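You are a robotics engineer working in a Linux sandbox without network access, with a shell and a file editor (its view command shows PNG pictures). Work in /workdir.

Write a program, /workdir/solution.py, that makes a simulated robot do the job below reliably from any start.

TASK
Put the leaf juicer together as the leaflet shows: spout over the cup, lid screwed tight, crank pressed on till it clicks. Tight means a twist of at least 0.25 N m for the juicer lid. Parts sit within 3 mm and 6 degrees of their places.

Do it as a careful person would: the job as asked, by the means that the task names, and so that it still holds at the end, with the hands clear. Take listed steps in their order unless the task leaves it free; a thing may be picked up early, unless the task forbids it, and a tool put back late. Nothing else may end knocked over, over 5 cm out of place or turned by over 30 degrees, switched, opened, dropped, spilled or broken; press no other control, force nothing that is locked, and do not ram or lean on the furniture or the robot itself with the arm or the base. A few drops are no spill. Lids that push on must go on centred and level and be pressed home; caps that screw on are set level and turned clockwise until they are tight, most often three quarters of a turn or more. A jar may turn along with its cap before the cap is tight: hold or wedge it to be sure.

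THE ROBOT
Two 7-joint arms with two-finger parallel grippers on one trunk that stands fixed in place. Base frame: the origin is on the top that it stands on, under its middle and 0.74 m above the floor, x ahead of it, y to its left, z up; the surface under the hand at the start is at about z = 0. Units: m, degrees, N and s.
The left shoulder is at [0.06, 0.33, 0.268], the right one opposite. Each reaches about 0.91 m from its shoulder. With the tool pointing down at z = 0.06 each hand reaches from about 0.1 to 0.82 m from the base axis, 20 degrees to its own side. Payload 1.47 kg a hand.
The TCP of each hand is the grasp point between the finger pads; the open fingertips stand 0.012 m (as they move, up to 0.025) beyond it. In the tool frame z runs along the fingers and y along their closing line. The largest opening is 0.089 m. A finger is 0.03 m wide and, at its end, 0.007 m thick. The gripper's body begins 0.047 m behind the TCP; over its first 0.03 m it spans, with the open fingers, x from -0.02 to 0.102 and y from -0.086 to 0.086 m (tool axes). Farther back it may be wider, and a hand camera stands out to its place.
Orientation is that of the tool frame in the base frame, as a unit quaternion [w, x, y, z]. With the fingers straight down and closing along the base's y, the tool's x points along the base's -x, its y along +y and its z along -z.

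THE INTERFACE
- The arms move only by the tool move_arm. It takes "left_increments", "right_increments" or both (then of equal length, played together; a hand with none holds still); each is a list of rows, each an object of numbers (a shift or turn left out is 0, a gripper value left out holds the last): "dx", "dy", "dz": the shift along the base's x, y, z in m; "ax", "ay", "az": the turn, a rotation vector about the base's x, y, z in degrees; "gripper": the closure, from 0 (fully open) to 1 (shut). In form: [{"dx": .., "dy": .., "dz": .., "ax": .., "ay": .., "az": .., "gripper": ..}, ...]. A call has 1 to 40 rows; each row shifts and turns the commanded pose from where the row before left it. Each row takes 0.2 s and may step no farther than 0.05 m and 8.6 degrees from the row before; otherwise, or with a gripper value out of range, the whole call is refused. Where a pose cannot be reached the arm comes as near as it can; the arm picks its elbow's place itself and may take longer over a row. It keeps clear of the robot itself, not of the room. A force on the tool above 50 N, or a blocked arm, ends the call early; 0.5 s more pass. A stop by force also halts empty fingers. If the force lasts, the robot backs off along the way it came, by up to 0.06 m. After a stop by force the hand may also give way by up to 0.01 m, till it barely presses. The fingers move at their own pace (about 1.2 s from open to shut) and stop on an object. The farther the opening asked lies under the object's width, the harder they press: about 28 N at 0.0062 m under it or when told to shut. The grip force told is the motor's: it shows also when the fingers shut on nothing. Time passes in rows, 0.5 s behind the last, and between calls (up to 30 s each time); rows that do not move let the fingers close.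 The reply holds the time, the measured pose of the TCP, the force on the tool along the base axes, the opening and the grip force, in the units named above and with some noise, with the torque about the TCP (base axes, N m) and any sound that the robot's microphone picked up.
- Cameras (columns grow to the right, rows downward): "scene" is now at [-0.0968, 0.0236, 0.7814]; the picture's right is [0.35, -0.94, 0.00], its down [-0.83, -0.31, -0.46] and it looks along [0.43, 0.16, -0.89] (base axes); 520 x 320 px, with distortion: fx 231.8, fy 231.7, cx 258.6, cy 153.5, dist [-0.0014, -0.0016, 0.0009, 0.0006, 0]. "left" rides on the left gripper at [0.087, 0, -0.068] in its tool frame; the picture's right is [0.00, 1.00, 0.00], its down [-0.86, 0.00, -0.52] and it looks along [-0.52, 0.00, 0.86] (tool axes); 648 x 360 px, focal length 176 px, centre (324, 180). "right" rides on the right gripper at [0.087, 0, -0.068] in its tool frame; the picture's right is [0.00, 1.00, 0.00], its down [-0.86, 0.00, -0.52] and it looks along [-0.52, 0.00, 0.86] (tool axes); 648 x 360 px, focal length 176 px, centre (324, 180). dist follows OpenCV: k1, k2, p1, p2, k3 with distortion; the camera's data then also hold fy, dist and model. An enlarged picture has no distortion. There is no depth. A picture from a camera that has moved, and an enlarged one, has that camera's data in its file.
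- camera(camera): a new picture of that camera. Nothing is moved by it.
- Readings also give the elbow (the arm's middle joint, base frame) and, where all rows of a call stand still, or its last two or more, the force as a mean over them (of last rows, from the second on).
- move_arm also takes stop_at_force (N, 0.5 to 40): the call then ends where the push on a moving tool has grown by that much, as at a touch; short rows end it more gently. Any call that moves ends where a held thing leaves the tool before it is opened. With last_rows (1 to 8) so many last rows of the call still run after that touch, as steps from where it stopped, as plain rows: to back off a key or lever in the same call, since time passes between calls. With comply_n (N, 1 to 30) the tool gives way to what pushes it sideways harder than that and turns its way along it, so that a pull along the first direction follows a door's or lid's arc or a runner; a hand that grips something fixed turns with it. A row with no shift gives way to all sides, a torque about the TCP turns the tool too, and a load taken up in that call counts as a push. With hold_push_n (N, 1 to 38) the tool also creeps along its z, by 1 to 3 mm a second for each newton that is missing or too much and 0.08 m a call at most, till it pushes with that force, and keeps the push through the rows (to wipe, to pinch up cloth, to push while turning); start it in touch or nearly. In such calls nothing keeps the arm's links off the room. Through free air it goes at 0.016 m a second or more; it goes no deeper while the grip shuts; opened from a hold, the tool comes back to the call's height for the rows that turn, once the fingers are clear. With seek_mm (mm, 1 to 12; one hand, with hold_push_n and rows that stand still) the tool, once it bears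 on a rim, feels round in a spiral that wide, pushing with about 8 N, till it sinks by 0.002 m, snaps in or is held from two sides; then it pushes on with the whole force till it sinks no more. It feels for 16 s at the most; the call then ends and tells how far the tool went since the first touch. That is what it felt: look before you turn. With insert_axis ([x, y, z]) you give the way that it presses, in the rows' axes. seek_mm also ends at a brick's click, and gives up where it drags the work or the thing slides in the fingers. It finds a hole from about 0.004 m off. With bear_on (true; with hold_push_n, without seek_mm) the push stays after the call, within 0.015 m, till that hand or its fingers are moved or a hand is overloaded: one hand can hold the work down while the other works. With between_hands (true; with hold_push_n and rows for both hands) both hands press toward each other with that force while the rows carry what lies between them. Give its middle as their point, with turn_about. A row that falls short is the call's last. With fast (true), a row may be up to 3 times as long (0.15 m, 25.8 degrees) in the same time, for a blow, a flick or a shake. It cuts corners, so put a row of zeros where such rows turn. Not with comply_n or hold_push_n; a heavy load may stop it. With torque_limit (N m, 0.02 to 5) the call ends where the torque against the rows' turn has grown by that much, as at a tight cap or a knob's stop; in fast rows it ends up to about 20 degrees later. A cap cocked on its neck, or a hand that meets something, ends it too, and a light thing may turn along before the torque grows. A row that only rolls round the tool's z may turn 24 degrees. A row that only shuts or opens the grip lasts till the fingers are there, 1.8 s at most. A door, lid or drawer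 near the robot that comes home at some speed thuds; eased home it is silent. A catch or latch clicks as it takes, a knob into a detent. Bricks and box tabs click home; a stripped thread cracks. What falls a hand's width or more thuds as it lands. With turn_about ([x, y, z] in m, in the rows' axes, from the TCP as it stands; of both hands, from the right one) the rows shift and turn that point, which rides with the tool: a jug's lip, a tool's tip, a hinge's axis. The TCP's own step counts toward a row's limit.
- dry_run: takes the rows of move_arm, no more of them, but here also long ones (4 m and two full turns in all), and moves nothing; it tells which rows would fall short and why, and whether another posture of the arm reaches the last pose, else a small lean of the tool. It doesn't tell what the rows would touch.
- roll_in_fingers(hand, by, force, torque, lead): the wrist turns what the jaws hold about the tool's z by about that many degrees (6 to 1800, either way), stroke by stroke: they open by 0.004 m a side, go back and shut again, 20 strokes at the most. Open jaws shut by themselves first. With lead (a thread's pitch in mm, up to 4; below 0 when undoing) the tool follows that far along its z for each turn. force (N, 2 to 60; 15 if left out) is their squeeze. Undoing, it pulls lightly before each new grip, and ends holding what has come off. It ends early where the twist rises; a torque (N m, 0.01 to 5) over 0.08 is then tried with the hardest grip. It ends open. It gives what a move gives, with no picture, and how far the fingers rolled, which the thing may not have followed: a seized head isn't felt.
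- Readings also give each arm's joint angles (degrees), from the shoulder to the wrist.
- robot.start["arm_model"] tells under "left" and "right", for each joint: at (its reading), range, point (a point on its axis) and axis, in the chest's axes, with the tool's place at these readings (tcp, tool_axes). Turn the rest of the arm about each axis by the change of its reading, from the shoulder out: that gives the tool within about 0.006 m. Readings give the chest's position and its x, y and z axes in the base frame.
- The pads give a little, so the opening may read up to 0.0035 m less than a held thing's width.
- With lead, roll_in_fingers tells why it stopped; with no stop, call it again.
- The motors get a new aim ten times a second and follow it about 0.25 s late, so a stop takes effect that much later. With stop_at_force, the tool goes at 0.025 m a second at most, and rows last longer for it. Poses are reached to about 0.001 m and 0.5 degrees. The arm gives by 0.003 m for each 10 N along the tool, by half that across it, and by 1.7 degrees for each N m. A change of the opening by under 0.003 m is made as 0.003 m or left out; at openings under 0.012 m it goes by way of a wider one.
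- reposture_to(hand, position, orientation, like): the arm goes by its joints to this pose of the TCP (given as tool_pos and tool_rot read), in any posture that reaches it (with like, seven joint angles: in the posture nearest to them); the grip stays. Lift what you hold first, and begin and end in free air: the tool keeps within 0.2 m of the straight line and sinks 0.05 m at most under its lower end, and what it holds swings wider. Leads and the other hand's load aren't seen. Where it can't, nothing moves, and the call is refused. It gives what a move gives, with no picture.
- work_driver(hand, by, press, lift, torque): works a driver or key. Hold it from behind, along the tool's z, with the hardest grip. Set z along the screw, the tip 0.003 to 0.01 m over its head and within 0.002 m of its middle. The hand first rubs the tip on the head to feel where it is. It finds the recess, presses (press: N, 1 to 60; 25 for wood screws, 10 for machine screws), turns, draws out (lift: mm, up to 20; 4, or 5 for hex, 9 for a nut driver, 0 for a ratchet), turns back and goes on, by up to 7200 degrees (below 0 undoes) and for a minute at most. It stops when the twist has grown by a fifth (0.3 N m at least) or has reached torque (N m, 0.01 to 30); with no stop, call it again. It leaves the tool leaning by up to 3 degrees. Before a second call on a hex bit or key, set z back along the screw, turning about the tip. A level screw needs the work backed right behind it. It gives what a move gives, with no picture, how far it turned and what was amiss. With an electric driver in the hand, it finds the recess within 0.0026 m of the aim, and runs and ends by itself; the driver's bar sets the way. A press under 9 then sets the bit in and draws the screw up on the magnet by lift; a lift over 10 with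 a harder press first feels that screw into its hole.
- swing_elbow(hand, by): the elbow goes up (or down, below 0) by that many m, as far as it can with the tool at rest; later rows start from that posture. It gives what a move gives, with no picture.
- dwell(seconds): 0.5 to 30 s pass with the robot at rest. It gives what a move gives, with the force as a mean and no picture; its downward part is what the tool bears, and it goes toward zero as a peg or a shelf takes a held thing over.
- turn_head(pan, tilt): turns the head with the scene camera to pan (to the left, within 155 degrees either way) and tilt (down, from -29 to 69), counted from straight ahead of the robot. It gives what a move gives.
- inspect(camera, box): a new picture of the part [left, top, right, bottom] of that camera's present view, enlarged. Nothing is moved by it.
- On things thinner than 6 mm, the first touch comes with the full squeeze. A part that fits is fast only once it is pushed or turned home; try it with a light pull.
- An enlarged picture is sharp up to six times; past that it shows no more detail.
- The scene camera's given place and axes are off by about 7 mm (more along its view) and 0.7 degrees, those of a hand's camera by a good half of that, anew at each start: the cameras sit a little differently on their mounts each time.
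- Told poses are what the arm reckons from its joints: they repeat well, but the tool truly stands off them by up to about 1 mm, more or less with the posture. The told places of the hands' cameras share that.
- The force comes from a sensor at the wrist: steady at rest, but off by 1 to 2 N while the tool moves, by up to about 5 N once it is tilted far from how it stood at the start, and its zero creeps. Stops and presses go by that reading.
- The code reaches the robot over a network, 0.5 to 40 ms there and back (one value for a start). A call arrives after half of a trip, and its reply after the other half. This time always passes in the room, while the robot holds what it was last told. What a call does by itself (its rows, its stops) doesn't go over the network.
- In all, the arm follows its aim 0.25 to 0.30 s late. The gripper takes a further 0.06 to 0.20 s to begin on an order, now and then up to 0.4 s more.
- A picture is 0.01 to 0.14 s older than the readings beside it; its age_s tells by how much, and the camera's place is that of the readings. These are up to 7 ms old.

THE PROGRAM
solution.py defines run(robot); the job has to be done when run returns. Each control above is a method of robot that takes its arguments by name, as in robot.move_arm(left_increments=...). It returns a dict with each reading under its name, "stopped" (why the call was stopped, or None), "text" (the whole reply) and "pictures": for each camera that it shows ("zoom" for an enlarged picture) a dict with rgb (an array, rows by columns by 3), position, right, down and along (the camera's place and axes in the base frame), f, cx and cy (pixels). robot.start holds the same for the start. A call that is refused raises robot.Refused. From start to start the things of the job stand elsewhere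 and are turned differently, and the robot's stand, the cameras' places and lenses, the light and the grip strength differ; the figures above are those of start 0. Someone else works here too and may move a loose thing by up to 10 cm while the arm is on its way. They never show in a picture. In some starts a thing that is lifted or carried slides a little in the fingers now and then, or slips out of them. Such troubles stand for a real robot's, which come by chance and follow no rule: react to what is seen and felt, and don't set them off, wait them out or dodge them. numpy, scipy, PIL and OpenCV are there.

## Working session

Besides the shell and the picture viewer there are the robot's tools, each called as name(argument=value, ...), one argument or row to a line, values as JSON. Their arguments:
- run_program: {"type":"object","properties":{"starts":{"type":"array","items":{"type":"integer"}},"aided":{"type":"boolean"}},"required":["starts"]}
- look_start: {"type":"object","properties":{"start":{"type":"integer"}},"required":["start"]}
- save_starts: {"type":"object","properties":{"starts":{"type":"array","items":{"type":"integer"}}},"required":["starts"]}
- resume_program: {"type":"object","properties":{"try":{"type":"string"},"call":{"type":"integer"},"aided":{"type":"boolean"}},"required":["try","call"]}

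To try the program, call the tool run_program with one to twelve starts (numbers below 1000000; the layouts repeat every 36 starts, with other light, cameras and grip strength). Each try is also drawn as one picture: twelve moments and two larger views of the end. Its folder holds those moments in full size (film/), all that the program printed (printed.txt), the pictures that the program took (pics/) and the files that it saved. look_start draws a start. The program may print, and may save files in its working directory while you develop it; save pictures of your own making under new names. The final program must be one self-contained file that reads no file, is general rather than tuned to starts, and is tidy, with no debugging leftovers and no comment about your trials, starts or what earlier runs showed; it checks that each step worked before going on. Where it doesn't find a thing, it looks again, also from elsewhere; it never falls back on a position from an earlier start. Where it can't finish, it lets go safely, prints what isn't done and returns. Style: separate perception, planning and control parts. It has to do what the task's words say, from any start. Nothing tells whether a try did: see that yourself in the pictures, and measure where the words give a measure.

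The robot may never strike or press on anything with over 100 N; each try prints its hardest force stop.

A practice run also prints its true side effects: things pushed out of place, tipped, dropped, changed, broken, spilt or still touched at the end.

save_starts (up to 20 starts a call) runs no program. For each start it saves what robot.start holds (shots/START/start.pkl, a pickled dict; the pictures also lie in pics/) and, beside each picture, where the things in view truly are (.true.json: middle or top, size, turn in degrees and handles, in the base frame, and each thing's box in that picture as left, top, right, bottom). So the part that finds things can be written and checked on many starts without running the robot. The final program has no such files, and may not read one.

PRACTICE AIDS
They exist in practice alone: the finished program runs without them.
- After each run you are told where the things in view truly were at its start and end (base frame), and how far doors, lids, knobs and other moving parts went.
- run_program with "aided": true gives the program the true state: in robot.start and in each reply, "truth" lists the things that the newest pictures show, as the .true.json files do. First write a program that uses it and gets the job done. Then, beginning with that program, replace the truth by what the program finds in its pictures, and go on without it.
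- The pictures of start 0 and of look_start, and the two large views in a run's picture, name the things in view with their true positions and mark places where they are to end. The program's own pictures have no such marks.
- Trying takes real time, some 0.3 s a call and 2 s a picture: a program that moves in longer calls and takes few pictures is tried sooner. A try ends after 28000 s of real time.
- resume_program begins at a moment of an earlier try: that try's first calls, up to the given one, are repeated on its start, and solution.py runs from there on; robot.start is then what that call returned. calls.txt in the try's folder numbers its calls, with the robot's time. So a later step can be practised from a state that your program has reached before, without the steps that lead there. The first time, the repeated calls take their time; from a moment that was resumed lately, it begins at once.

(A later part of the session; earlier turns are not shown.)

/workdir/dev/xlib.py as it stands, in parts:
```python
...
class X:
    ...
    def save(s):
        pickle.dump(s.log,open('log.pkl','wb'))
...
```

run_program(
  starts=[103,104,105,106,107,108,109,132],
)

```text
start 103: the program ran to its end; ended at 604 s after 435 calls; force stops 0; side effects: none; picture: runs/042_start103/film.png
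truly, at the start (base frame, m): juice cup middle [0.222, -0.13, 0.026], turned 0.0 degrees; foam sieve middle [0.362, 0.056, 0.012], turned 130.0 degrees; spouted bowl middle [0.434, -0.114, 0.035], turned 43.0 degrees; strainer basket middle [0.71, -0.464, 0.031], turned 145.0 degrees; seal ring middle [0.575, -0.236, 0.005], turned -24.0 degrees; juicer auger middle [0.515, -0.597, 0.053], turned -118.0 degrees; juicer lid middle [0.381, -0.047, 0.022], turned -12.0 degrees; juicer crank middle [0.054, -0.173, 0.011], turned 30.0 degrees; juicer leaflet middle [0.232, -0.574, 0.133], turned 122.0 degrees
truly, at the end (base frame, m): juice cup middle [0.368, -0.21, 0.038], turned 45.0 degrees; foam sieve middle [0.368, -0.21, 0.062], turned 100.0 degrees; spouted bowl middle [0.404, -0.246, 0.113], turned 135.0 degrees; juicer auger middle [0.415, -0.256, 0.152], turned -73.0 degrees; juicer lid middle [0.416, -0.257, 0.157], turned -56.0 degrees; juicer crank middle [0.391, -0.232, 0.211], turned 135.0 degrees
The juicer is put together.

start 104: the program ran to its end; ended at 666 s after 474 calls; force stops 0; side effects: none; picture: runs/042_start104/film.png
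truly, at the start (base frame, m): juice cup middle [0.109, -0.001, 0.026], turned -2.0 degrees; foam sieve middle [0.224, -0.132, 0.012], turned -165.0 degrees; spouted bowl middle [0.178, 0.203, 0.035], turned -47.0 degrees; strainer basket middle [0.315, 0.208, 0.031], turned 171.0 degrees; seal ring middle [0.39, 0.06, 0.005], turned -96.0 degrees; juicer auger middle [0.208, 0.48, 0.053], turned -153.0 degrees; juicer lid middle [0.242, -0.221, 0.022], turned -175.0 degrees; juicer crank middle [0.379, -0.212, 0.011], turned -96.0 degrees; juicer leaflet middle [0.57, 0.118, 0.133], turned -97.0 degrees
truly, at the end (base frame, m): juice cup middle [0.238, 0.008, 0.038], turned -75.0 degrees; foam sieve middle [0.239, 0.009, 0.062], turned -177.0 degrees; spouted bowl middle [0.239, 0.058, 0.113], turned -90.0 degrees; juicer auger middle [0.239, 0.073, 0.152], turned -121.0 degrees; juicer lid middle [0.239, 0.074, 0.157], turned -147.0 degrees; juicer crank middle [0.239, 0.041, 0.211], turned -90.0 degrees; juicer leaflet middle [0.57, 0.118, 0.133], turned -97.0 degrees
Trouble: the sieve isn't under the hand.
Trouble: the lid slipped out of the fingers.
The juicer is put together.

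start 105: the program ran to its end; ended at 656 s after 467 calls; force stops 0; side effects: none; picture: runs/042_start105/film.png
truly, at the start (base frame, m): juice cup middle [0.284, 0.402, 0.026], turned 98.0 degrees; foam sieve middle [0.233, 0.051, 0.012], turned -92.0 degrees; spouted bowl middle [0.615, 0.374, 0.035], turned -33.0 degrees; strainer basket middle [0.562, 0.469, 0.031], turned 146.0 degrees; seal ring middle [0.554, 0.267, 0.005], turned -85.0 degrees; juicer auger middle [0.509, 0.36, 0.053], turned 110.0 degrees; juicer lid middle [0.166, 0.191, 0.022], turned -158.0 degrees; juicer crank middle [0.071, 0.067, 0.011], turned 141.0 degrees; juicer leaflet middle [0.577, 0.029, 0.133], turned -143.0 degrees
truly, at the end (base frame, m): juice cup middle [0.28, 0.227, 0.038], turned 38.0 degrees; foam sieve middle [0.28, 0.227, 0.062], turned -56.0 degrees; spouted bowl middle [0.317, 0.262, 0.113], turned -135.0 degrees; strainer basket middle [0.328, 0.273, 0.127], turned 129.0 degrees; seal ring middle [0.328, 0.274, 0.153], turned -110.0 degrees; juicer auger middle [0.328, 0.273, 0.152], turned 95.0 degrees; juicer lid middle [0.328, 0.274, 0.157], turned 169.0 degrees; juicer crank middle [0.304, 0.249, 0.211], turned -135.0 degrees; juicer leaflet middle [0.577, 0.029, 0.133], turned -143.0 degrees
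Trouble: the basket isn't under the hand.
Trouble: the seal ring slipped out of the fingers.
Trouble: the crank slipped out of the fingers.
The juicer is put together.

start 106: the program ran to its end; ended at 609 s after 438 calls; force stops 0; side effects: none; picture: runs/042_start106/film.png
truly, at the start (base frame, m): juice cup middle [0.107, -0.162, 0.026], turned 164.0 degrees; foam sieve middle [0.289, -0.343, 0.012], turned 6.0 degrees; spouted bowl middle [0.269, 0.14, 0.035], turned -17.0 degrees; strainer basket middle [0.469, -0.032, 0.031], turned 165.0 degrees; seal ring middle [0.136, -0.074, 0.005], turned 124.0 degrees; juicer auger middle [0.219, 0.025, 0.053], turned 175.0 degrees; juicer lid middle [0.251, -0.469, 0.022], turned 66.0 degrees; juicer leaflet middle [0.563, -0.326, 0.133], turned -71.0 degrees
truly, at the end (base frame, m): juice cup middle [0.238, -0.241, 0.038], turned -46.0 degrees; foam sieve middle [0.238, -0.242, 0.062], turned 6.0 degrees; spouted bowl middle [0.238, -0.192, 0.113], turned -90.0 degrees; juicer lid middle [0.238, -0.176, 0.157], turned 126.0 degrees; juicer crank middle [0.238, -0.209, 0.211], turned -90.0 degrees; juicer leaflet middle [0.563, -0.326, 0.133], turned -71.0 degrees
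The juicer is put together.

start 107: the program ran to its end; ended at 611 s after 427 calls; force stops 0; side effects: none; picture: runs/042_start107/film.png
truly, at the start (base frame, m): juice cup middle [0.288, 0.102, 0.026], turned 14.0 degrees; foam sieve middle [0.323, -0.003, 0.012], turned -133.0 degrees; spouted bowl middle [0.198, 0.348, 0.035], turned -176.0 degrees; strainer basket middle [0.534, 0.487, 0.031], turned -152.0 degrees; seal ring middle [0.425, 0.62, 0.005], turned -40.0 degrees; juicer auger middle [0.397, 0.364, 0.053], turned 2.0 degrees; juicer lid middle [0.161, 0.218, 0.022], turned -164.0 degrees; juicer crank middle [0.109, -0.058, 0.011], turned 106.0 degrees; juicer leaflet middle [0.613, 0.123, 0.133], turned -124.0 degrees
truly, at the end (base frame, m): juice cup middle [0.281, 0.227, 0.038], turned 46.0 degrees; foam sieve middle [0.28, 0.227, 0.062], turned -104.0 degrees; spouted bowl middle [0.317, 0.262, 0.113], turned -135.0 degrees; strainer basket middle [0.329, 0.273, 0.127], turned 177.0 degrees; seal ring middle [0.328, 0.273, 0.153], turned -131.0 degrees; juicer auger middle [0.328, 0.273, 0.152], turned -12.0 degrees; juicer lid middle [0.328, 0.274, 0.157], turned 172.0 degrees; juicer crank middle [0.304, 0.249, 0.211], turned -135.0 degrees; juicer leaflet middle [0.613, 0.123, 0.133], turned -124.0 degrees
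The juicer is put together.

start 108: the program ran to its end; ended at 664 s after 480 calls; force stops 0; side effects: none; picture: runs/042_start108/film.png
truly, at the start (base frame, m): juice cup middle [0.521, 0.388, 0.026], turned -133.0 degrees; foam sieve middle [0.701, 0.464, 0.012], turned 28.0 degrees; spouted bowl middle [0.221, 0.184, 0.035], turned 116.0 degrees; strainer basket middle [0.056, 0.203, 0.031], turned -150.0 degrees; seal ring middle [0.44, 0.123, 0.005], turned 13.0 degrees; juicer auger middle [0.332, 0.36, 0.053], turned 9.0 degrees; juicer lid middle [0.425, 0.509, 0.022], turned -156.0 degrees; juicer crank middle [0.563, 0.178, 0.011], turned -4.0 degrees; juicer leaflet middle [0.221, 0.594, 0.133], turned 34.0 degrees
truly, at the end (base frame, m): juice cup middle [0.427, 0.269, 0.038], turned 153.0 degrees; foam sieve middle [0.427, 0.269, 0.062], turned 13.0 degrees; spouted bowl middle [0.392, 0.232, 0.113], turned 45.0 degrees; juicer auger middle [0.381, 0.221, 0.152], turned -21.0 degrees; juicer lid middle [0.38, 0.221, 0.157], turned 162.0 degrees; juicer crank middle [0.404, 0.245, 0.211], turned 45.0 degrees
Trouble: the cup isn't under the hand.
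The juicer is put together.

start 109: the program ran to its end; ended at 939 s after 668 calls; force stops 0; side effects: none; picture: runs/042_start109/film.png
truly, at the start (base frame, m): juice cup middle [0.168, -0.45, 0.026], turned -176.0 degrees; foam sieve middle [0.394, -0.396, 0.012], turned 148.0 degrees; spouted bowl middle [0.171, -0.214, 0.035], turned -64.0 degrees; strainer basket middle [0.177, -0.033, 0.031], turned -22.0 degrees; seal ring middle [0.204, 0.165, 0.005], turned -83.0 degrees; juicer auger middle [0.406, -0.148, 0.053], turned 13.0 degrees; juicer lid middle [0.262, -0.661, 0.022], turned 85.0 degrees; juicer crank middle [0.401, -0.604, 0.011], turned 121.0 degrees; juicer leaflet middle [0.631, -0.343, 0.133], turned -93.0 degrees
truly, at the end (base frame, m): juice cup middle [0.238, -0.341, 0.038], turned 133.0 degrees; foam sieve middle [0.238, -0.341, 0.062], turned -168.0 degrees; spouted bowl middle [0.238, -0.292, 0.113], turned -90.0 degrees; juicer lid middle [0.238, -0.276, 0.157], turned 125.0 degrees; juicer crank middle [0.238, -0.309, 0.211], turned -90.0 degrees
Trouble: the cup slipped out of the fingers.
Trouble: the basket isn't under the hand.
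Trouble: the basket slipped out of the fingers.
Trouble: the seal ring slipped out of the fingers.
Trouble: the lid slipped out of the fingers.
Trouble: the lid slipped out of the fingers.
Trouble: the crank doesn't sit in the fingers as it should.
Trouble: something is in the way of the crank.
Trouble: something is in the way of the crank.
Trouble: something is in the way of the crank.
Trouble: something is in the way of the crank.
The juicer is put together.

start 132: the program ran to its end; ended at 783 s after 460 calls; force stops 0; side effects: none; picture: runs/042_start132/film.png
truly, at the start (base frame, m): juice cup middle [0.279, -0.521, 0.026], turned -137.0 degrees; foam sieve middle [0.48, -0.487, 0.012], turned -48.0 degrees; spouted bowl middle [0.46, -0.319, 0.035], turned -146.0 degrees; strainer basket middle [0.164, -0.239, 0.031], turned -152.0 degrees; seal ring middle [0.408, -0.194, 0.005], turned 24.0 degrees; juicer auger middle [0.081, -0.053, 0.053], turned -14.0 degrees; juicer lid middle [0.377, -0.58, 0.022], turned 82.0 degrees; juicer crank middle [0.611, -0.4, 0.011], turned 142.0 degrees; juicer leaflet middle [0.595, -0.052, 0.133], turned -38.0 degrees
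truly, at the end (base frame, m): juice cup middle [0.359, -0.338, 0.043], turned 1.0 degrees; foam sieve middle [0.48, -0.487, 0.012], turned -48.0 degrees; spouted bowl middle [0.46, -0.319, 0.035], turned -146.0 degrees; strainer basket middle [0.164, -0.239, 0.031], turned -152.0 degrees; seal ring middle [0.408, -0.194, 0.005], turned 24.0 degrees; juicer auger middle [0.081, -0.053, 0.053], turned -14.0 degrees; juicer lid middle [0.377, -0.58, 0.022], turned 82.0 degrees; juicer crank middle [0.611, -0.4, 0.011], turned 142.0 degrees
Trouble: the cup slipped out of the fingers.
Trouble: the cup isn't where it was.
Trouble: the cup isn't where it was.
Trouble: the cup isn't where it was.
Trouble: the cup isn't where it was.
Trouble: the cup isn't where it was.
Trouble: the cup isn't where it was.
Trouble: the cup isn't where it was.
Trouble: the cup isn't where it was.
Trouble: the cup isn't where it was.
Trouble: the cup isn't where it was.
Trouble: the cup isn't where it was.
Trouble: the cup isn't where it was.
Trouble: the cup isn't where it was.
Trouble: the cup isn't where it was.
Trouble: the cup isn't where it was.
Trouble: the cup isn't where it was.
Trouble: the cup isn't where it was.
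Trouble: the cup isn't where it was.
Trouble: the cup isn't where it was.
Trouble: the cup isn't where it was.
Trouble: the cup isn't where it was.
Trouble: the cup isn't where it was.
Trouble: the cup isn't where it was.
Giving up: the cup isn't where it was. Not done: put in the cup, put in the sieve, put in the bowl, put in the basket, put in the seal ring, put in the auger, put in the lid, screw tight the lid, put in the crank, press home the crank.
```

```bash
cd /workdir; ls runs/042_start132/pics | grep png | tr '\n' ' ' | cut -c1-900; echo; sed -n 50,110p runs/042_start132/calls.txt | awk '{printf "%s:%s ",$1,$4}'; echo; cat src/45_eyes.py
```

```text
000_left.png 000_right.png 000_scene.png 001_zoom.png 004_zoom.png 008_zoom.png 011_zoom.png 016_scene.png 019_scene.png 022_scene.png 025_scene.png 026_left.png 027_right.png 028_scene.png 029_left.png 030_right.png 031_zoom.png 032_zoom.png 033_zoom.png 034_zoom.png 035_zoom.png 037_zoom.png 038_zoom.png 039_zoom.png 040_zoom.png 045_right.png 046_zoom.png 052_zoom.png 060_zoom.png 069_zoom.png 073_zoom.png 076_right.png 077_zoom.png 079_zoom.png 083_right.png 086_right.png 087_zoom.png 092_right.png 093_zoom.png 094_zoom.png 101_zoom.png 105_right.png 106_zoom.png 111_right.png 112_zoom.png 113_zoom.png 120_zoom.png 123_right.png 124_zoom.png 130_right.png 131_zoom.png 132_zoom.png 138_zoom.png 141_right.png 142_zoom.png 146_right.png 147_zoom.png 150_right.png 151_zoom.png 156_right.png 157_zoom.png 162_right.png 163_zoom.png 164_zoom.png 170_zoom.png 173_right.png 174_zoom.png 179_r

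50:move_arm 51:move_arm 52:dwell 53:inspect 54:reposture_to 55:reposture_to 56:reposture_to 57:reposture_to 58:move_arm 59:reposture_to 60:dwell 61:inspect 62:move_arm 63:dwell 64:inspect 65:reposture_to 66:dwell 67:camera 68:inspect 69:inspect 70:reposture_to 71:dwell 72:camera 73:reposture_to 74:dwell 75:camera 76:inspect 77:move_arm 78:reposture_to 79:dwell 80:camera 81:inspect 82:inspect 83:move_arm 84:reposture_to 85:move_arm 86:dwell 87:inspect 88:reposture_to 89:dwell 90:camera 91:inspect 92:move_arm 93:reposture_to 94:dwell 95:camera 96:inspect 97:inspect 98:move_arm 99:reposture_to 100:move_arm 101:dwell 102:inspect 103:reposture_to 104:dwell 105:camera 106:inspect 107:move_arm 108:reposture_to 109:dwell 110:camera 


# ======================================================================================
# Perception: using the cameras
# ======================================================================================

LIKELY = 0.56     # the least score of a sighting that is believed
CERTAIN = 0.66    # and of one that overrules an earlier sighting elsewhere
FLAWLESS = 0.76   # and of one beyond which no other is sought


class Eyes:
    """Takes pictures with the robot at rest, and enters what they show into the world."""

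    def __init__(self, link, world, start):
        self.link, self.world = link, world
        self.lenses = {camera: Lens() for camera in ("scene", *SIDES)}
        self.whole = {camera: Picture(start["pictures"][camera], lens) for camera, lens in self.lenses.items()}
        self.head = None

    def frame(self, camera):
        if camera == "scene":
            return self.head
        return self.world.tools[camera] @ CAMERA_MOUNT @ self.lenses[camera].correction

    def view_of(self, camera, shot):
        if camera == "scene":
            axes = np.column_stack([shot["right"], shot["down"], shot["along"]])
            self.head = pose(shot["position"], Rotation.from_matrix(axes).as_matrix())
        return View(Picture(shot, self.lenses[camera]), self.frame(camera), self.world.robot_shapes())

    def look(self, camera):
        """A camera's whole view, or None as long as it hasn't seen the table to judge colours by."""
        self.link.settle()
        view = self.view_of(camera, self.link("camera", camera=camera)["pictures"][camera])
        if self.world.table is None:
            top = grid(np.arange(0, 0.5, 0.01), np.arange(-0.3, 0.3, 0.01), [0])
        else:
            top = self.world.table_points(0.015, 0.03)
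        lens = self.lenses[camera]
        if self.world.table is not None or lens.table_tint is None:
            tint = table_tint(view.behind(self.world.things()), top)
            lens.table_tint = lens.table_tint if tint is None else tint
        return None if lens.table_tint is None else view

    def look_with_all(self):
        return {camera: view for camera in self.lenses if (view := self.look(camera))}

    def close_up(self, camera, points, margin=0.0):
        """An enlarged view that holds these points and a margin round them."""
        self.link.settle()
        whole = View(self.whole[camera], self.frame(camera))
        size = whole.picture.size
        spread = np.vstack([points + margin * way for way in (*np.eye(3), *-np.eye(3))])
        pixels = np.clip(whole.project(spread), 0, size)
        half = np.clip((np.ptp(pixels, axis=0) / size).max(), 1 / 6, 1) * size / 2
        centre = np.clip((pixels.min(0) + pixels.max(0)) / 2, half, size - half)
        box = [int(round(edge)) for edge in (*(centre - half), *(centre + half))]
        return self.view_of(camera, self.link("inspect", camera=camera, box=box)["pictures"]["zoom"])

    def see_fingers(self, side):
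        """A close view of a hand's own fingers, in the tool's frame, and their outline."""
        outline = finger_outline(self.world.openings[side])
        picture = self.close_up(side, apply(self.world.tools[side], outline.skin), 0.014).picture
        return View(picture, CAMERA_MOUNT), outline

    def calibrate(self, side, sights):
        """Works out from views of its fingers how a hand's camera sits. Tells whether that went well."""
        shifts = grid(*[np.arange(-16, 17, 2) * MM] * 3)

        def support_in(view, outline, some_shifts):
            points, tangents, _ = view.edges_of(outline, np.eye(4))
            pixels, normals = view.normals(points[::2] + some_shifts[:, None], tangents[::2])
            return (view.picture.edge_support(pixels, normals, 3) * view.picture.shows(pixels)).mean(1)

        support = sum(in_batches(functools.partial(support_in, *sight), shifts, 1000) for sight in sights)
        slack = Slack(np.eye(4), (5, 5, 5), (0.5, 0.5, 0.5), pivot=CAMERA_MOUNT)
        fit = max((refine(sights, slack, np.r_[shifts[index] @ CAMERA_MOUNT[:3, :3], 0, 0, 0], (8, 5, 3, 2, 1.5, 1.5))
                   for index in np.argsort(-support)[:3]), key=lambda fit: fit.agreement)
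        self.lenses[side].correction = inverse(CAMERA_MOUNT) @ inverse(fit.frame) @ CAMERA_MOUNT
        return fit.agreement > 0.6

    def find_leaflet(self, views):
        table = self.world.table
        spots = apply(table, grid(np.arange(-0.7, 0.7, 0.04), np.arange(0, 0.43, 0.04), [0]))
        found = search(views, leaflet, leaflet.rest_poses[0], spots, 0.04, yaw_of(table) + np.arange(-30, 31, 15))
        merits = [merit for merit, _ in found] + [0, 0]
        if merits[0] > max(0.6, 1.7 * merits[1]):
            slack = Slack(found[0][1], (12, 12, 0.1), (0.01, 0.01, 3))
            self.world.places[leaflet] = measure([(view, LEAFLET) for view in views], slack).frame

    def examine(self, camera, view):
        """Searches a camera's present view for the things whose places aren't known."""
        world, tried = self.world, []
        for thing in (base, *world.loose_parts()):
            if thing in world.places:
                continue
            things = world.things()
            points = world.table_points(0.01, 0.02, 0.01)
            points = points[room_at(points, things + world.stands()) > 0.005]
            middles = sightings(view.behind(things), world.table, thing, world.ways[thing], points)[:3]
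            if thing in world.trails:
                tops = [apply(frame, shape.skin) for shape, frame in world.things(without=[leaflet])]
                points = np.vstack([points, *tops]) + 0.01 * Z_AXIS
                middles[1:1] = blobs(view.behind([(SURROUNDINGS, world.table)]).among(things), thing.shape,
                                     points[length(points - world.trails[thing]) < 0.4], 2, 0.1)[:3]
            for middle in middles:
                if thing not in world.places and all(length(middle - other) > 0.025 for other in tried):
                    tried.append(middle)
                    self.identify(camera, middle, thing)

    def identify(self, camera, middle, sought):
        """Looks closely at where a thing seems to have its middle, and enters what truly lies there."""
        world = self.world
        rivals = [base] if sought is base else world.loose_parts()
        view = self.close_up(camera, middle[None], sought.shape.radius + 0.035)
        found = explanations(view.behind(world.things()), middle, {thing: world.ways[thing] for thing in rivals},
                             7 if camera == "scene" else 0.7)
        if sought in world.trails and not (found and found[0].score > FLAWLESS):
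            supports = world.things(without=[leaflet])
            found += tumbled(view.among(world.things()), sought, middle, world.ways[sought], supports)
        best = max(found, key=lambda sighting: sighting.score, default=None)
        if best and best.score > (CERTAIN if best.thing in world.places else LIKELY):
            world.places[best.thing] = best.frame

    def sees_seated(self, side, part):
        """Whether a part is in its seat although no hand has set it there."""
        seat = self.world.seat(part)
        view = self.close_up(side, apply(seat, part.shape.skin), 0.02).among(self.world.things(without=[part]))
        fit = measure([(view, part.shape)], Slack(seat, (1.2, 1.2, 0.5), (0.5, 0.5, 2)))
        return rating(view, part, fit) > (0.8 if part.shape.clear else 1) * LIKELY

    def recheck(self, side, part):
        """Makes sure from above of where a part and its neighbours lie, and seeks those that have moved."""
        world, view = self.world, self.look(side)
        if view is None:
            raise Trouble(f"the {side} camera doesn't see the table")
        middle = world.middle(part)
        del world.places[part]
        for other in world.loose_parts():
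            if other in world.places and length(world.middle(other) - middle) < 0.25:
                frame, rest_of_view = world.places[other], view.behind(world.things(without=[other]))
                if rest_of_view.sees(view.project(apply(frame, other.shape.skin))).mean() > 0.7:
                    fit = measure([(rest_of_view, other.shape)], Slack(frame, (6, 6, 0.5), (0.1, 0.1, 3)))
                    world.places[other] = laid_like(fit.frame, frame)
                    if overlap(rest_of_view, other.shape, fit.frame) < 0.25:
                        world.lose(other)
        self.identify(side, middle, part)
        if part not in world.places:
            world.lose(part)
        self.examine(side, view)

    def locate(self, view, thing, shifts, turns):
        """Measures a standing thing near its known place."""
        slack = Slack(self.world.places[thing], shifts, turns)
        return measure([(view.behind(self.world.things(without=[thing])), thing.shape)], slack)

    def locate_load(self, side, view):
        """Measures how a part sits in the fingers. Tells whether it was seen there."""
        world = self.world
        part = world.loads[side][0]
        slack = Slack(world.load_pose(side), (2, 0.7, 2), (1, 3, 2), pivot=world.tools[side] @ shift(z=0.012))
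        fit = measure([(view.behind(world.things(without=[part])), part.shape)], slack)
        if fit.agreement > 0.3:
            world.loads[side] = (part, inverse(world.tools[side]) @ fit.frame)
        return fit.agreement > 0.3
```

View /workdir/runs/042_start132/film.png

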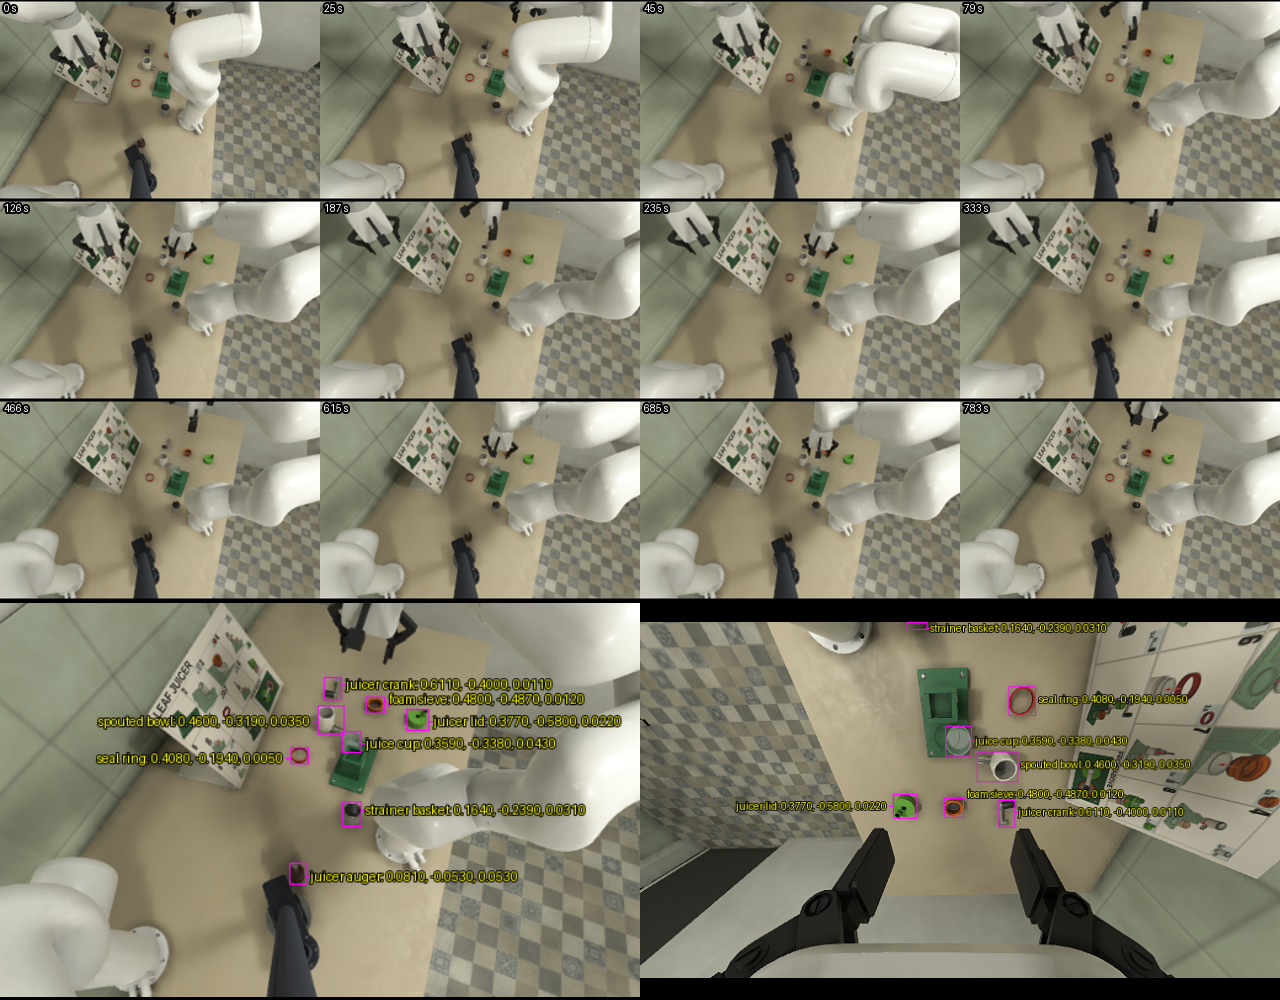

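```bash
cd /workdir; python3 -c "
from PIL import Image, ImageDraw
ns=['069_zoom','073_zoom','077_zoom','079_zoom','087_zoom','093_zoom','094_zoom','101_zoom','106_zoom','112_zoom','113_zoom','120_zoom']
W=Image.new('RGB',(1440,1068))
for k,n in enumerate(ns):
    i=Image.open('runs/042_start132/pics/%s.png'%n).convert('RGB').resize((480,267)); ImageDraw.Draw(i).text((4,4),n,fill='red'); W.paste(i,((k%3)*480,(k//3)*267))
W.save('tmp/m.png')"; cat src/40_detect.py
```

```text
# ======================================================================================
# Perception: finding things
# ======================================================================================

Aspect = collections.namedtuple("Aspect", "edges tangents patches paints weights halo")
SLANT = (1, -2, 2)   # an ordinary direction to see a thing from


@functools.cache
def aspect(shape, direction):
    """What a shape shows toward a direction. Paints that cover little of it weigh more for their area."""
    eye = shape.middle + max(0.35, 3 * shape.radius) * unit(np.array(direction))
    points, paints, away = shape.sketch(eye, 26)
    painted = (away == 0) & [paint in PAINTS for paint in paints]
    paints = paint_numbers(paints[painted])
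    weights = (np.bincount(paints)[paints] / max(len(paints), 1)) ** -0.5
    return Aspect(*shape.visible_edges(eye, shape.radius / 6), points[painted], paints, weights,
                  points[(away > 1.5) & (away < 2.5)])


def likeness(view, shape, frames, blur=None):
    """For each pose, a quick guess at how much of the colours and, given a blur, the edges the shape explains."""
    eyes = ((view.eye - frames[:, :3, 3])[:, None] @ frames[:, :3, :3])[:, 0]
    codes = np.rint(3 * unit(eyes - shape.middle)).astype(int)
    _, firsts, groups = np.unique(codes @ [49, 7, 1], return_index=True, return_inverse=True)
    usual, odds, result = aspect(shape, SLANT), view.picture.paint_odds, np.zeros(len(frames))
    for group, first in enumerate(firsts):
        look, chosen = aspect(shape, tuple(codes[first])), frames[groups == group]
        merit = view.sample(odds, apply(chosen, look.patches), look.paints) @ look.weights / usual.weights.sum()
        spilt = view.sample(odds, apply(chosen, look.halo), np.bincount(usual.paints).argmax())
        merit -= np.maximum(spilt, 0).sum(1) / len(usual.halo)
        if blur is not None:
            points = apply(chosen, look.edges)
            pixels, normals = view.normals(points, look.tangents @ chosen[:, :3, :3].transpose(0, 2, 1))
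            support = (view.picture.edge_support(pixels, normals, blur) - 0.2) * view.sees(pixels)
            merit = 0.5 * merit + 0.8 * support.sum(1) / len(usual.edges)
        result[groups == group] = merit
    return result


def overlap(view, shape, frame):
    """How well a placed shape and the patch of its paints in the picture cover each other, from 0 to 1."""
    points, paints, away = shape.sketch(apply(inverse(frame), view.eye), 50)
    pixels = view.project(apply(frame, points))
    chances, seen = (np.float32(view.picture.read(view.picture.paint_odds, pixels)) + 1) / 2, view.sees(pixels)
    inside, outside = seen & (away == 0), seen & (away > 1) & (away < 10)
    any_own = chances[:, paints_of(shape)].max(1)
    found = (chances[inside, paint_numbers(paints[inside])] + any_own[inside]).sum() / 2
    return found / (inside.sum() + np.maximum(2 * any_own[outside] - 1, 0).sum() + 1)


def peaks(guesses, merits, apart, count, least):
    """The best rows of x, y and yaw, leaving out those that are much like a better one."""
    chosen = []
    while len(chosen) < count and merits.max(initial=least) > least:
        chosen.append(guesses[merits.argmax()])
        alike = ((np.linalg.norm(guesses[:, :2] - chosen[-1][:2], axis=1) < apart)
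                 & (abs(wrap(guesses[:, 2] - chosen[-1][2])) < 50))
        merits = np.where(alike, least, merits)
    return chosen


def spots_round(centres, reach, step):
    """Level grids of points within reach of some centres."""
    offsets = grid(*[np.arange(-reach, reach + MM, step)] * 2, [0])
    return (np.reshape(centres, (-1, 1, 3)) + offsets[length(offsets) < reach]).reshape(-1, 3)


def search(views, thing, rest, spots, step, yaws=None):
    """Likely poses of a thing that lies in one way on the table, as pairs of merit and pose, the best first.

    Its middle is tried over spots that are a step apart.
    """
    shape, middle = thing.shape, apply(rest, thing.shape.middle)
    if not len(spots):
        return []
    if yaws is None:
        yaws = [0] if thing.plain and abs(rest[2, 2]) > 0.99 else range(0, 360, 15)

    def frames(guesses):
        x, y, yaw = np.transpose(guesses)
        return flat_pose(x, y, 0, yaw) @ pose(-middle * (1, 1, 0)) @ rest

    def merits(guesses, fineness=None):
        size = np.median([view.pixel_size(np.r_[guesses[0, :2], middle[2]]) for view in views])
        return sum(likeness(view, shape, frames(guesses), fineness and min(8, round(0.5 * fineness / size)))
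                   for view in views)

    guesses = np.c_[np.repeat(spots[:, :2], len(yaws), 0), np.tile(yaws, len(spots))]
    guesses = guesses[np.argsort(-in_batches(merits, guesses, 800))[:400]]
    nudges = grid(*[np.linspace(-0.7, 0.7, 5) * step] * 2, np.linspace(-9, 9, 5) if len(yaws) > 1 else [0])
    found = []
    for guess in peaks(guesses, merits(guesses, step), shape.radius / 2, 4, -0.1):
        near = merits(guess + nudges, step / 3)
        found.append((near.max(), frames(guess + nudges[[near.argmax()]])[0]))
    return sorted(found, key=lambda pair: -pair[0])


def search_step(shape):
    return max(shape.radius / 11, 5 * MM)


def blobs(view, shape, points, count, least):
    """For each paint of a shape, those of some points round which it stands out most."""
    merits = [view.paint_blob(paint, points, 0.6 * shape.radius) for paint in paints_of(shape)]
    return [peak for merit in merits for peak in peaks(points, merit, 1.2 * shape.radius, count, least)]


def sightings(view, table, thing, rests, free_points):
    """Where a thing may have its middle by a camera's whole view, the likeliest first."""
    shape, step, found = thing.shape, 1.3 * search_step(thing.shape), []
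    table_only = view.behind([(SURROUNDINGS, table)])
    for rest in rests:
        centres = blobs(table_only, shape, free_points * (1, 1, 0) + apply(rest, shape.middle) * Z_AXIS, 5, 0.04)
        found += search([view], thing, rest, spots_round(centres, 0.55 * shape.radius, step), step)
    return [apply(frame, shape.middle) for merit, frame in sorted(found, key=lambda pair: -pair[0]) if merit > 0.15]


Sighting = collections.namedtuple("Sighting", "score thing frame")


def explanations(view, middle, rests, height_slack):
    """What may lie near a point, by a close view, the best first. `rests` tells how each thing may lie."""
    guesses = []
    for thing, ways in rests.items():
        step = search_step(thing.shape)
        spots = spots_round(middle, 0.03, step)
        if view.sample(view.picture.paint_odds, spots[:, None], paints_of(thing.shape)).clip(0).max(1).mean() > 0.03:
            found = [pair for rest in ways for pair in search([view], thing, rest, spots, step)]
            found.sort(key=lambda pair: -pair[0])
            guesses += [(merit, thing, frame) for merit, frame in found[:3 + len(ways)]]
    found = []
    for merit, thing, frame in guesses:
        if merit > max(0.05, 0.5 * max(guess[0] for guess in guesses)):
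            fit = measure([(view, thing.shape)], Slack(frame, (2, 2, height_slack), (0.3, 0.3, 5)), 2)
            found.append(Sighting(rating(view, thing, fit), thing, laid_like(fit.frame, frame)))
    return sorted(found, key=lambda sighting: -sighting.score)


def rating(view, thing, fit):
    """How well a measured pose explains both the edges and the colours of a picture, up to 1."""
    if fit.in_view < 0.5:
        return 0.0
    score = (fit.agreement + overlap(view, thing.shape, fit.frame)) / 2
    if thing is bowl:
        spout = spout_fit(view, fit.frame)
        score -= 0.2 * spout.in_view * max(0, 0.7 - spout.agreement)
    return score


def tumbled(view, thing, middle, ways, supports):
    """Sightings of a thing that leans or perches somewhere along the line of sight to a point.

    Having more freedom than those of a thing that lies flat, they get a lower score for the same likeness.
    """
    shape, found = thing.shape, []
    for frame in bred_poses(view, thing, middle, tilt_of(np.array(ways)), supports):
        for reach in (5, 2):
            fit = measure([(view, shape)], Slack(frame, [reach] * 3, [reach] * 3, pose(apply(frame, shape.middle))), 1)
            frame = fit.frame
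        skin = apply(frame, shape.skin)
        lowest, propped = skin[:, 2].min(), room_at(skin, supports).min() < 8 * MM
        if lowest > -4 * MM and (propped or lowest < 8 * MM and thing.askew_by(frame) > 15):
            found.append(Sighting(rating(view, thing, fit) - 0.06, thing, frame))
    return found


def bred_poses(view, thing, middle, tilts, supports, count=5000):
    """A few unlike poses that are left when the best of many random ones are varied less and less.

    Each is tilted within a right angle of one of these tilts.
    """
    dice, shape = np.random.default_rng(0), thing.shape
    line = view.eye + np.linspace(0.4, 2, 400)[:, None] * (middle - view.eye)
    line = line[(line[:, 2] > 0) & (np.minimum(line[:, 2], room_at(line, supports)) < shape.radius)]
    centres = dice.choice(np.vstack([middle, line]), count) + dice.normal(size=(count, 3)) * 0.25 * shape.radius
    spins = Rotation.from_quat(dice.normal(size=(count, 4)))
    for spread, kept in ((1, 200), (0.7, 100), (0.5, 60), (0.3, 40), (0.2, 20), (0.1, 7)):
        frames = np.tile(np.eye(4), (len(centres), 1, 1))
        frames[:, :3, :3], frames[:, :3, 3] = spins.as_matrix(), centres - spins.apply(shape.middle)
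        blur = min(8, round(0.15 * spread * shape.radius / view.pixel_size(middle)) + 1)
        merits = in_batches(lambda some: likeness(view, shape, some, blur), frames, 2500)
        merits += 20 * np.minimum(apply(frames, shape.skin[::3])[..., 2].min(1) + 3 * MM, 0)
        order = np.argsort((abs(tilt_of(frames)[:, None] - tilts).min(1) > 90) - merits)
        axes = frames[order, :3, 2:3] if thing.plain else frames[order, :3, ::2]
        best = order[np.sort(np.unique(np.rint(2 * axes), axis=0, return_index=True)[1])[:kept]]
        parents, scatter = np.resize(best, count // 2), spread * (np.arange(count // 2) >= len(best))[:, None]
        nudges = dice.normal(size=(3, len(parents), 3)) * scatter
        deeper = nudges[1, :, :1] * unit(middle - view.eye)
        centres = centres[parents] + shape.radius * (0.12 * nudges[0] + 0.4 * deeper)
        spins = Rotation.from_rotvec(0.3 * nudges[2]) * spins[parents]
    return frames[best]


def spout_fit(view, frame):
    """Whether the spout, which alone tells how the bowl is turned, shows where it should."""
    return refine([(view.behind([(BOWL_BODY, frame)]), SPOUT)], Slack(frame, (0.5, 0.5, 0.5), (0.2, 0.2, 1)),
                  np.zeros(6), (2, 1.5))


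def laid_like(measured, resting):
    """A measured pose, given the height and tilt of a pose that rests on the table."""
    twist = yaw_of(measured @ inverse(resting))
    return flat_pose(*measured[:2, 3], resting[2, 3], twist) @ pose(rotation=resting[:3, :3])


def table_tint(view, points):
    """The commonest plain colour at these points of the picture."""
    picture, pixels = view.picture, view.project(points)
    plain = view.sees(pixels) & (np.linalg.norm(picture.read(picture.grain(2), pixels), axis=1) < 0.2)
    tints = picture.read(picture.tints, pixels[plain])
    if len(tints) < 30:
        return None
    alike = (abs(tints[::len(tints) // 200 + 1, None, :2] - tints[:, :2]) < (0.02, 0.035)).all(2)
    return np.median(tints[alike[alike.sum(1).argmax()]], axis=0)


def find_table(views):
    """The table's frame: where its top covers most of the table's colour, backed by the wall's."""
    cell, steps = 0.02, np.arange(-1.5, 1.5, 0.02)
    spots = grid(steps, steps, [0])
    votes = sum(view.sample(view.picture.table_odds, spots) for view in views)
    votes = np.clip(votes, -1, 1).reshape(len(steps), -1).astype(np.float32)
    best, frame = -np.inf, None
    for yaw in range(0, 180, 2):
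        index = ((apply(turn(Z_AXIS, yaw), spots)[:, 1::-1] - steps[0]) / cell).astype(np.float32)
        turned = cv2.remap(votes, index.reshape(*votes.shape, 2), None, cv2.INTER_LINEAR)
        covered = cv2.blur(turned, tuple(np.rint(2 * TABLE_HALF[::-1] / cell).astype(int)))
        if covered.max() > best:
            best, frame = covered.max(), turn(Z_AXIS, yaw) @ pose(spots[covered.argmax()])
    slack = Slack(frame, (20, 20, 0.1), (0.01, 0.01, 2))
    frame = refine([(view, TABLE) for view in views], slack, np.zeros(6), (8, 5, 3)).frame
    wall = grid(np.arange(-0.7, 0.7, 0.02), [TABLE_HALF[1]], np.arange(0.04, 0.4, 0.02))

    def backing(table):
        return sum(view.sample(view.picture.paint_odds, apply(table, wall), paint_numbers(["tile"])).clip(0).sum()
                   for view in views)

    return max(frame, frame @ turn(Z_AXIS, 180), key=backing)
```

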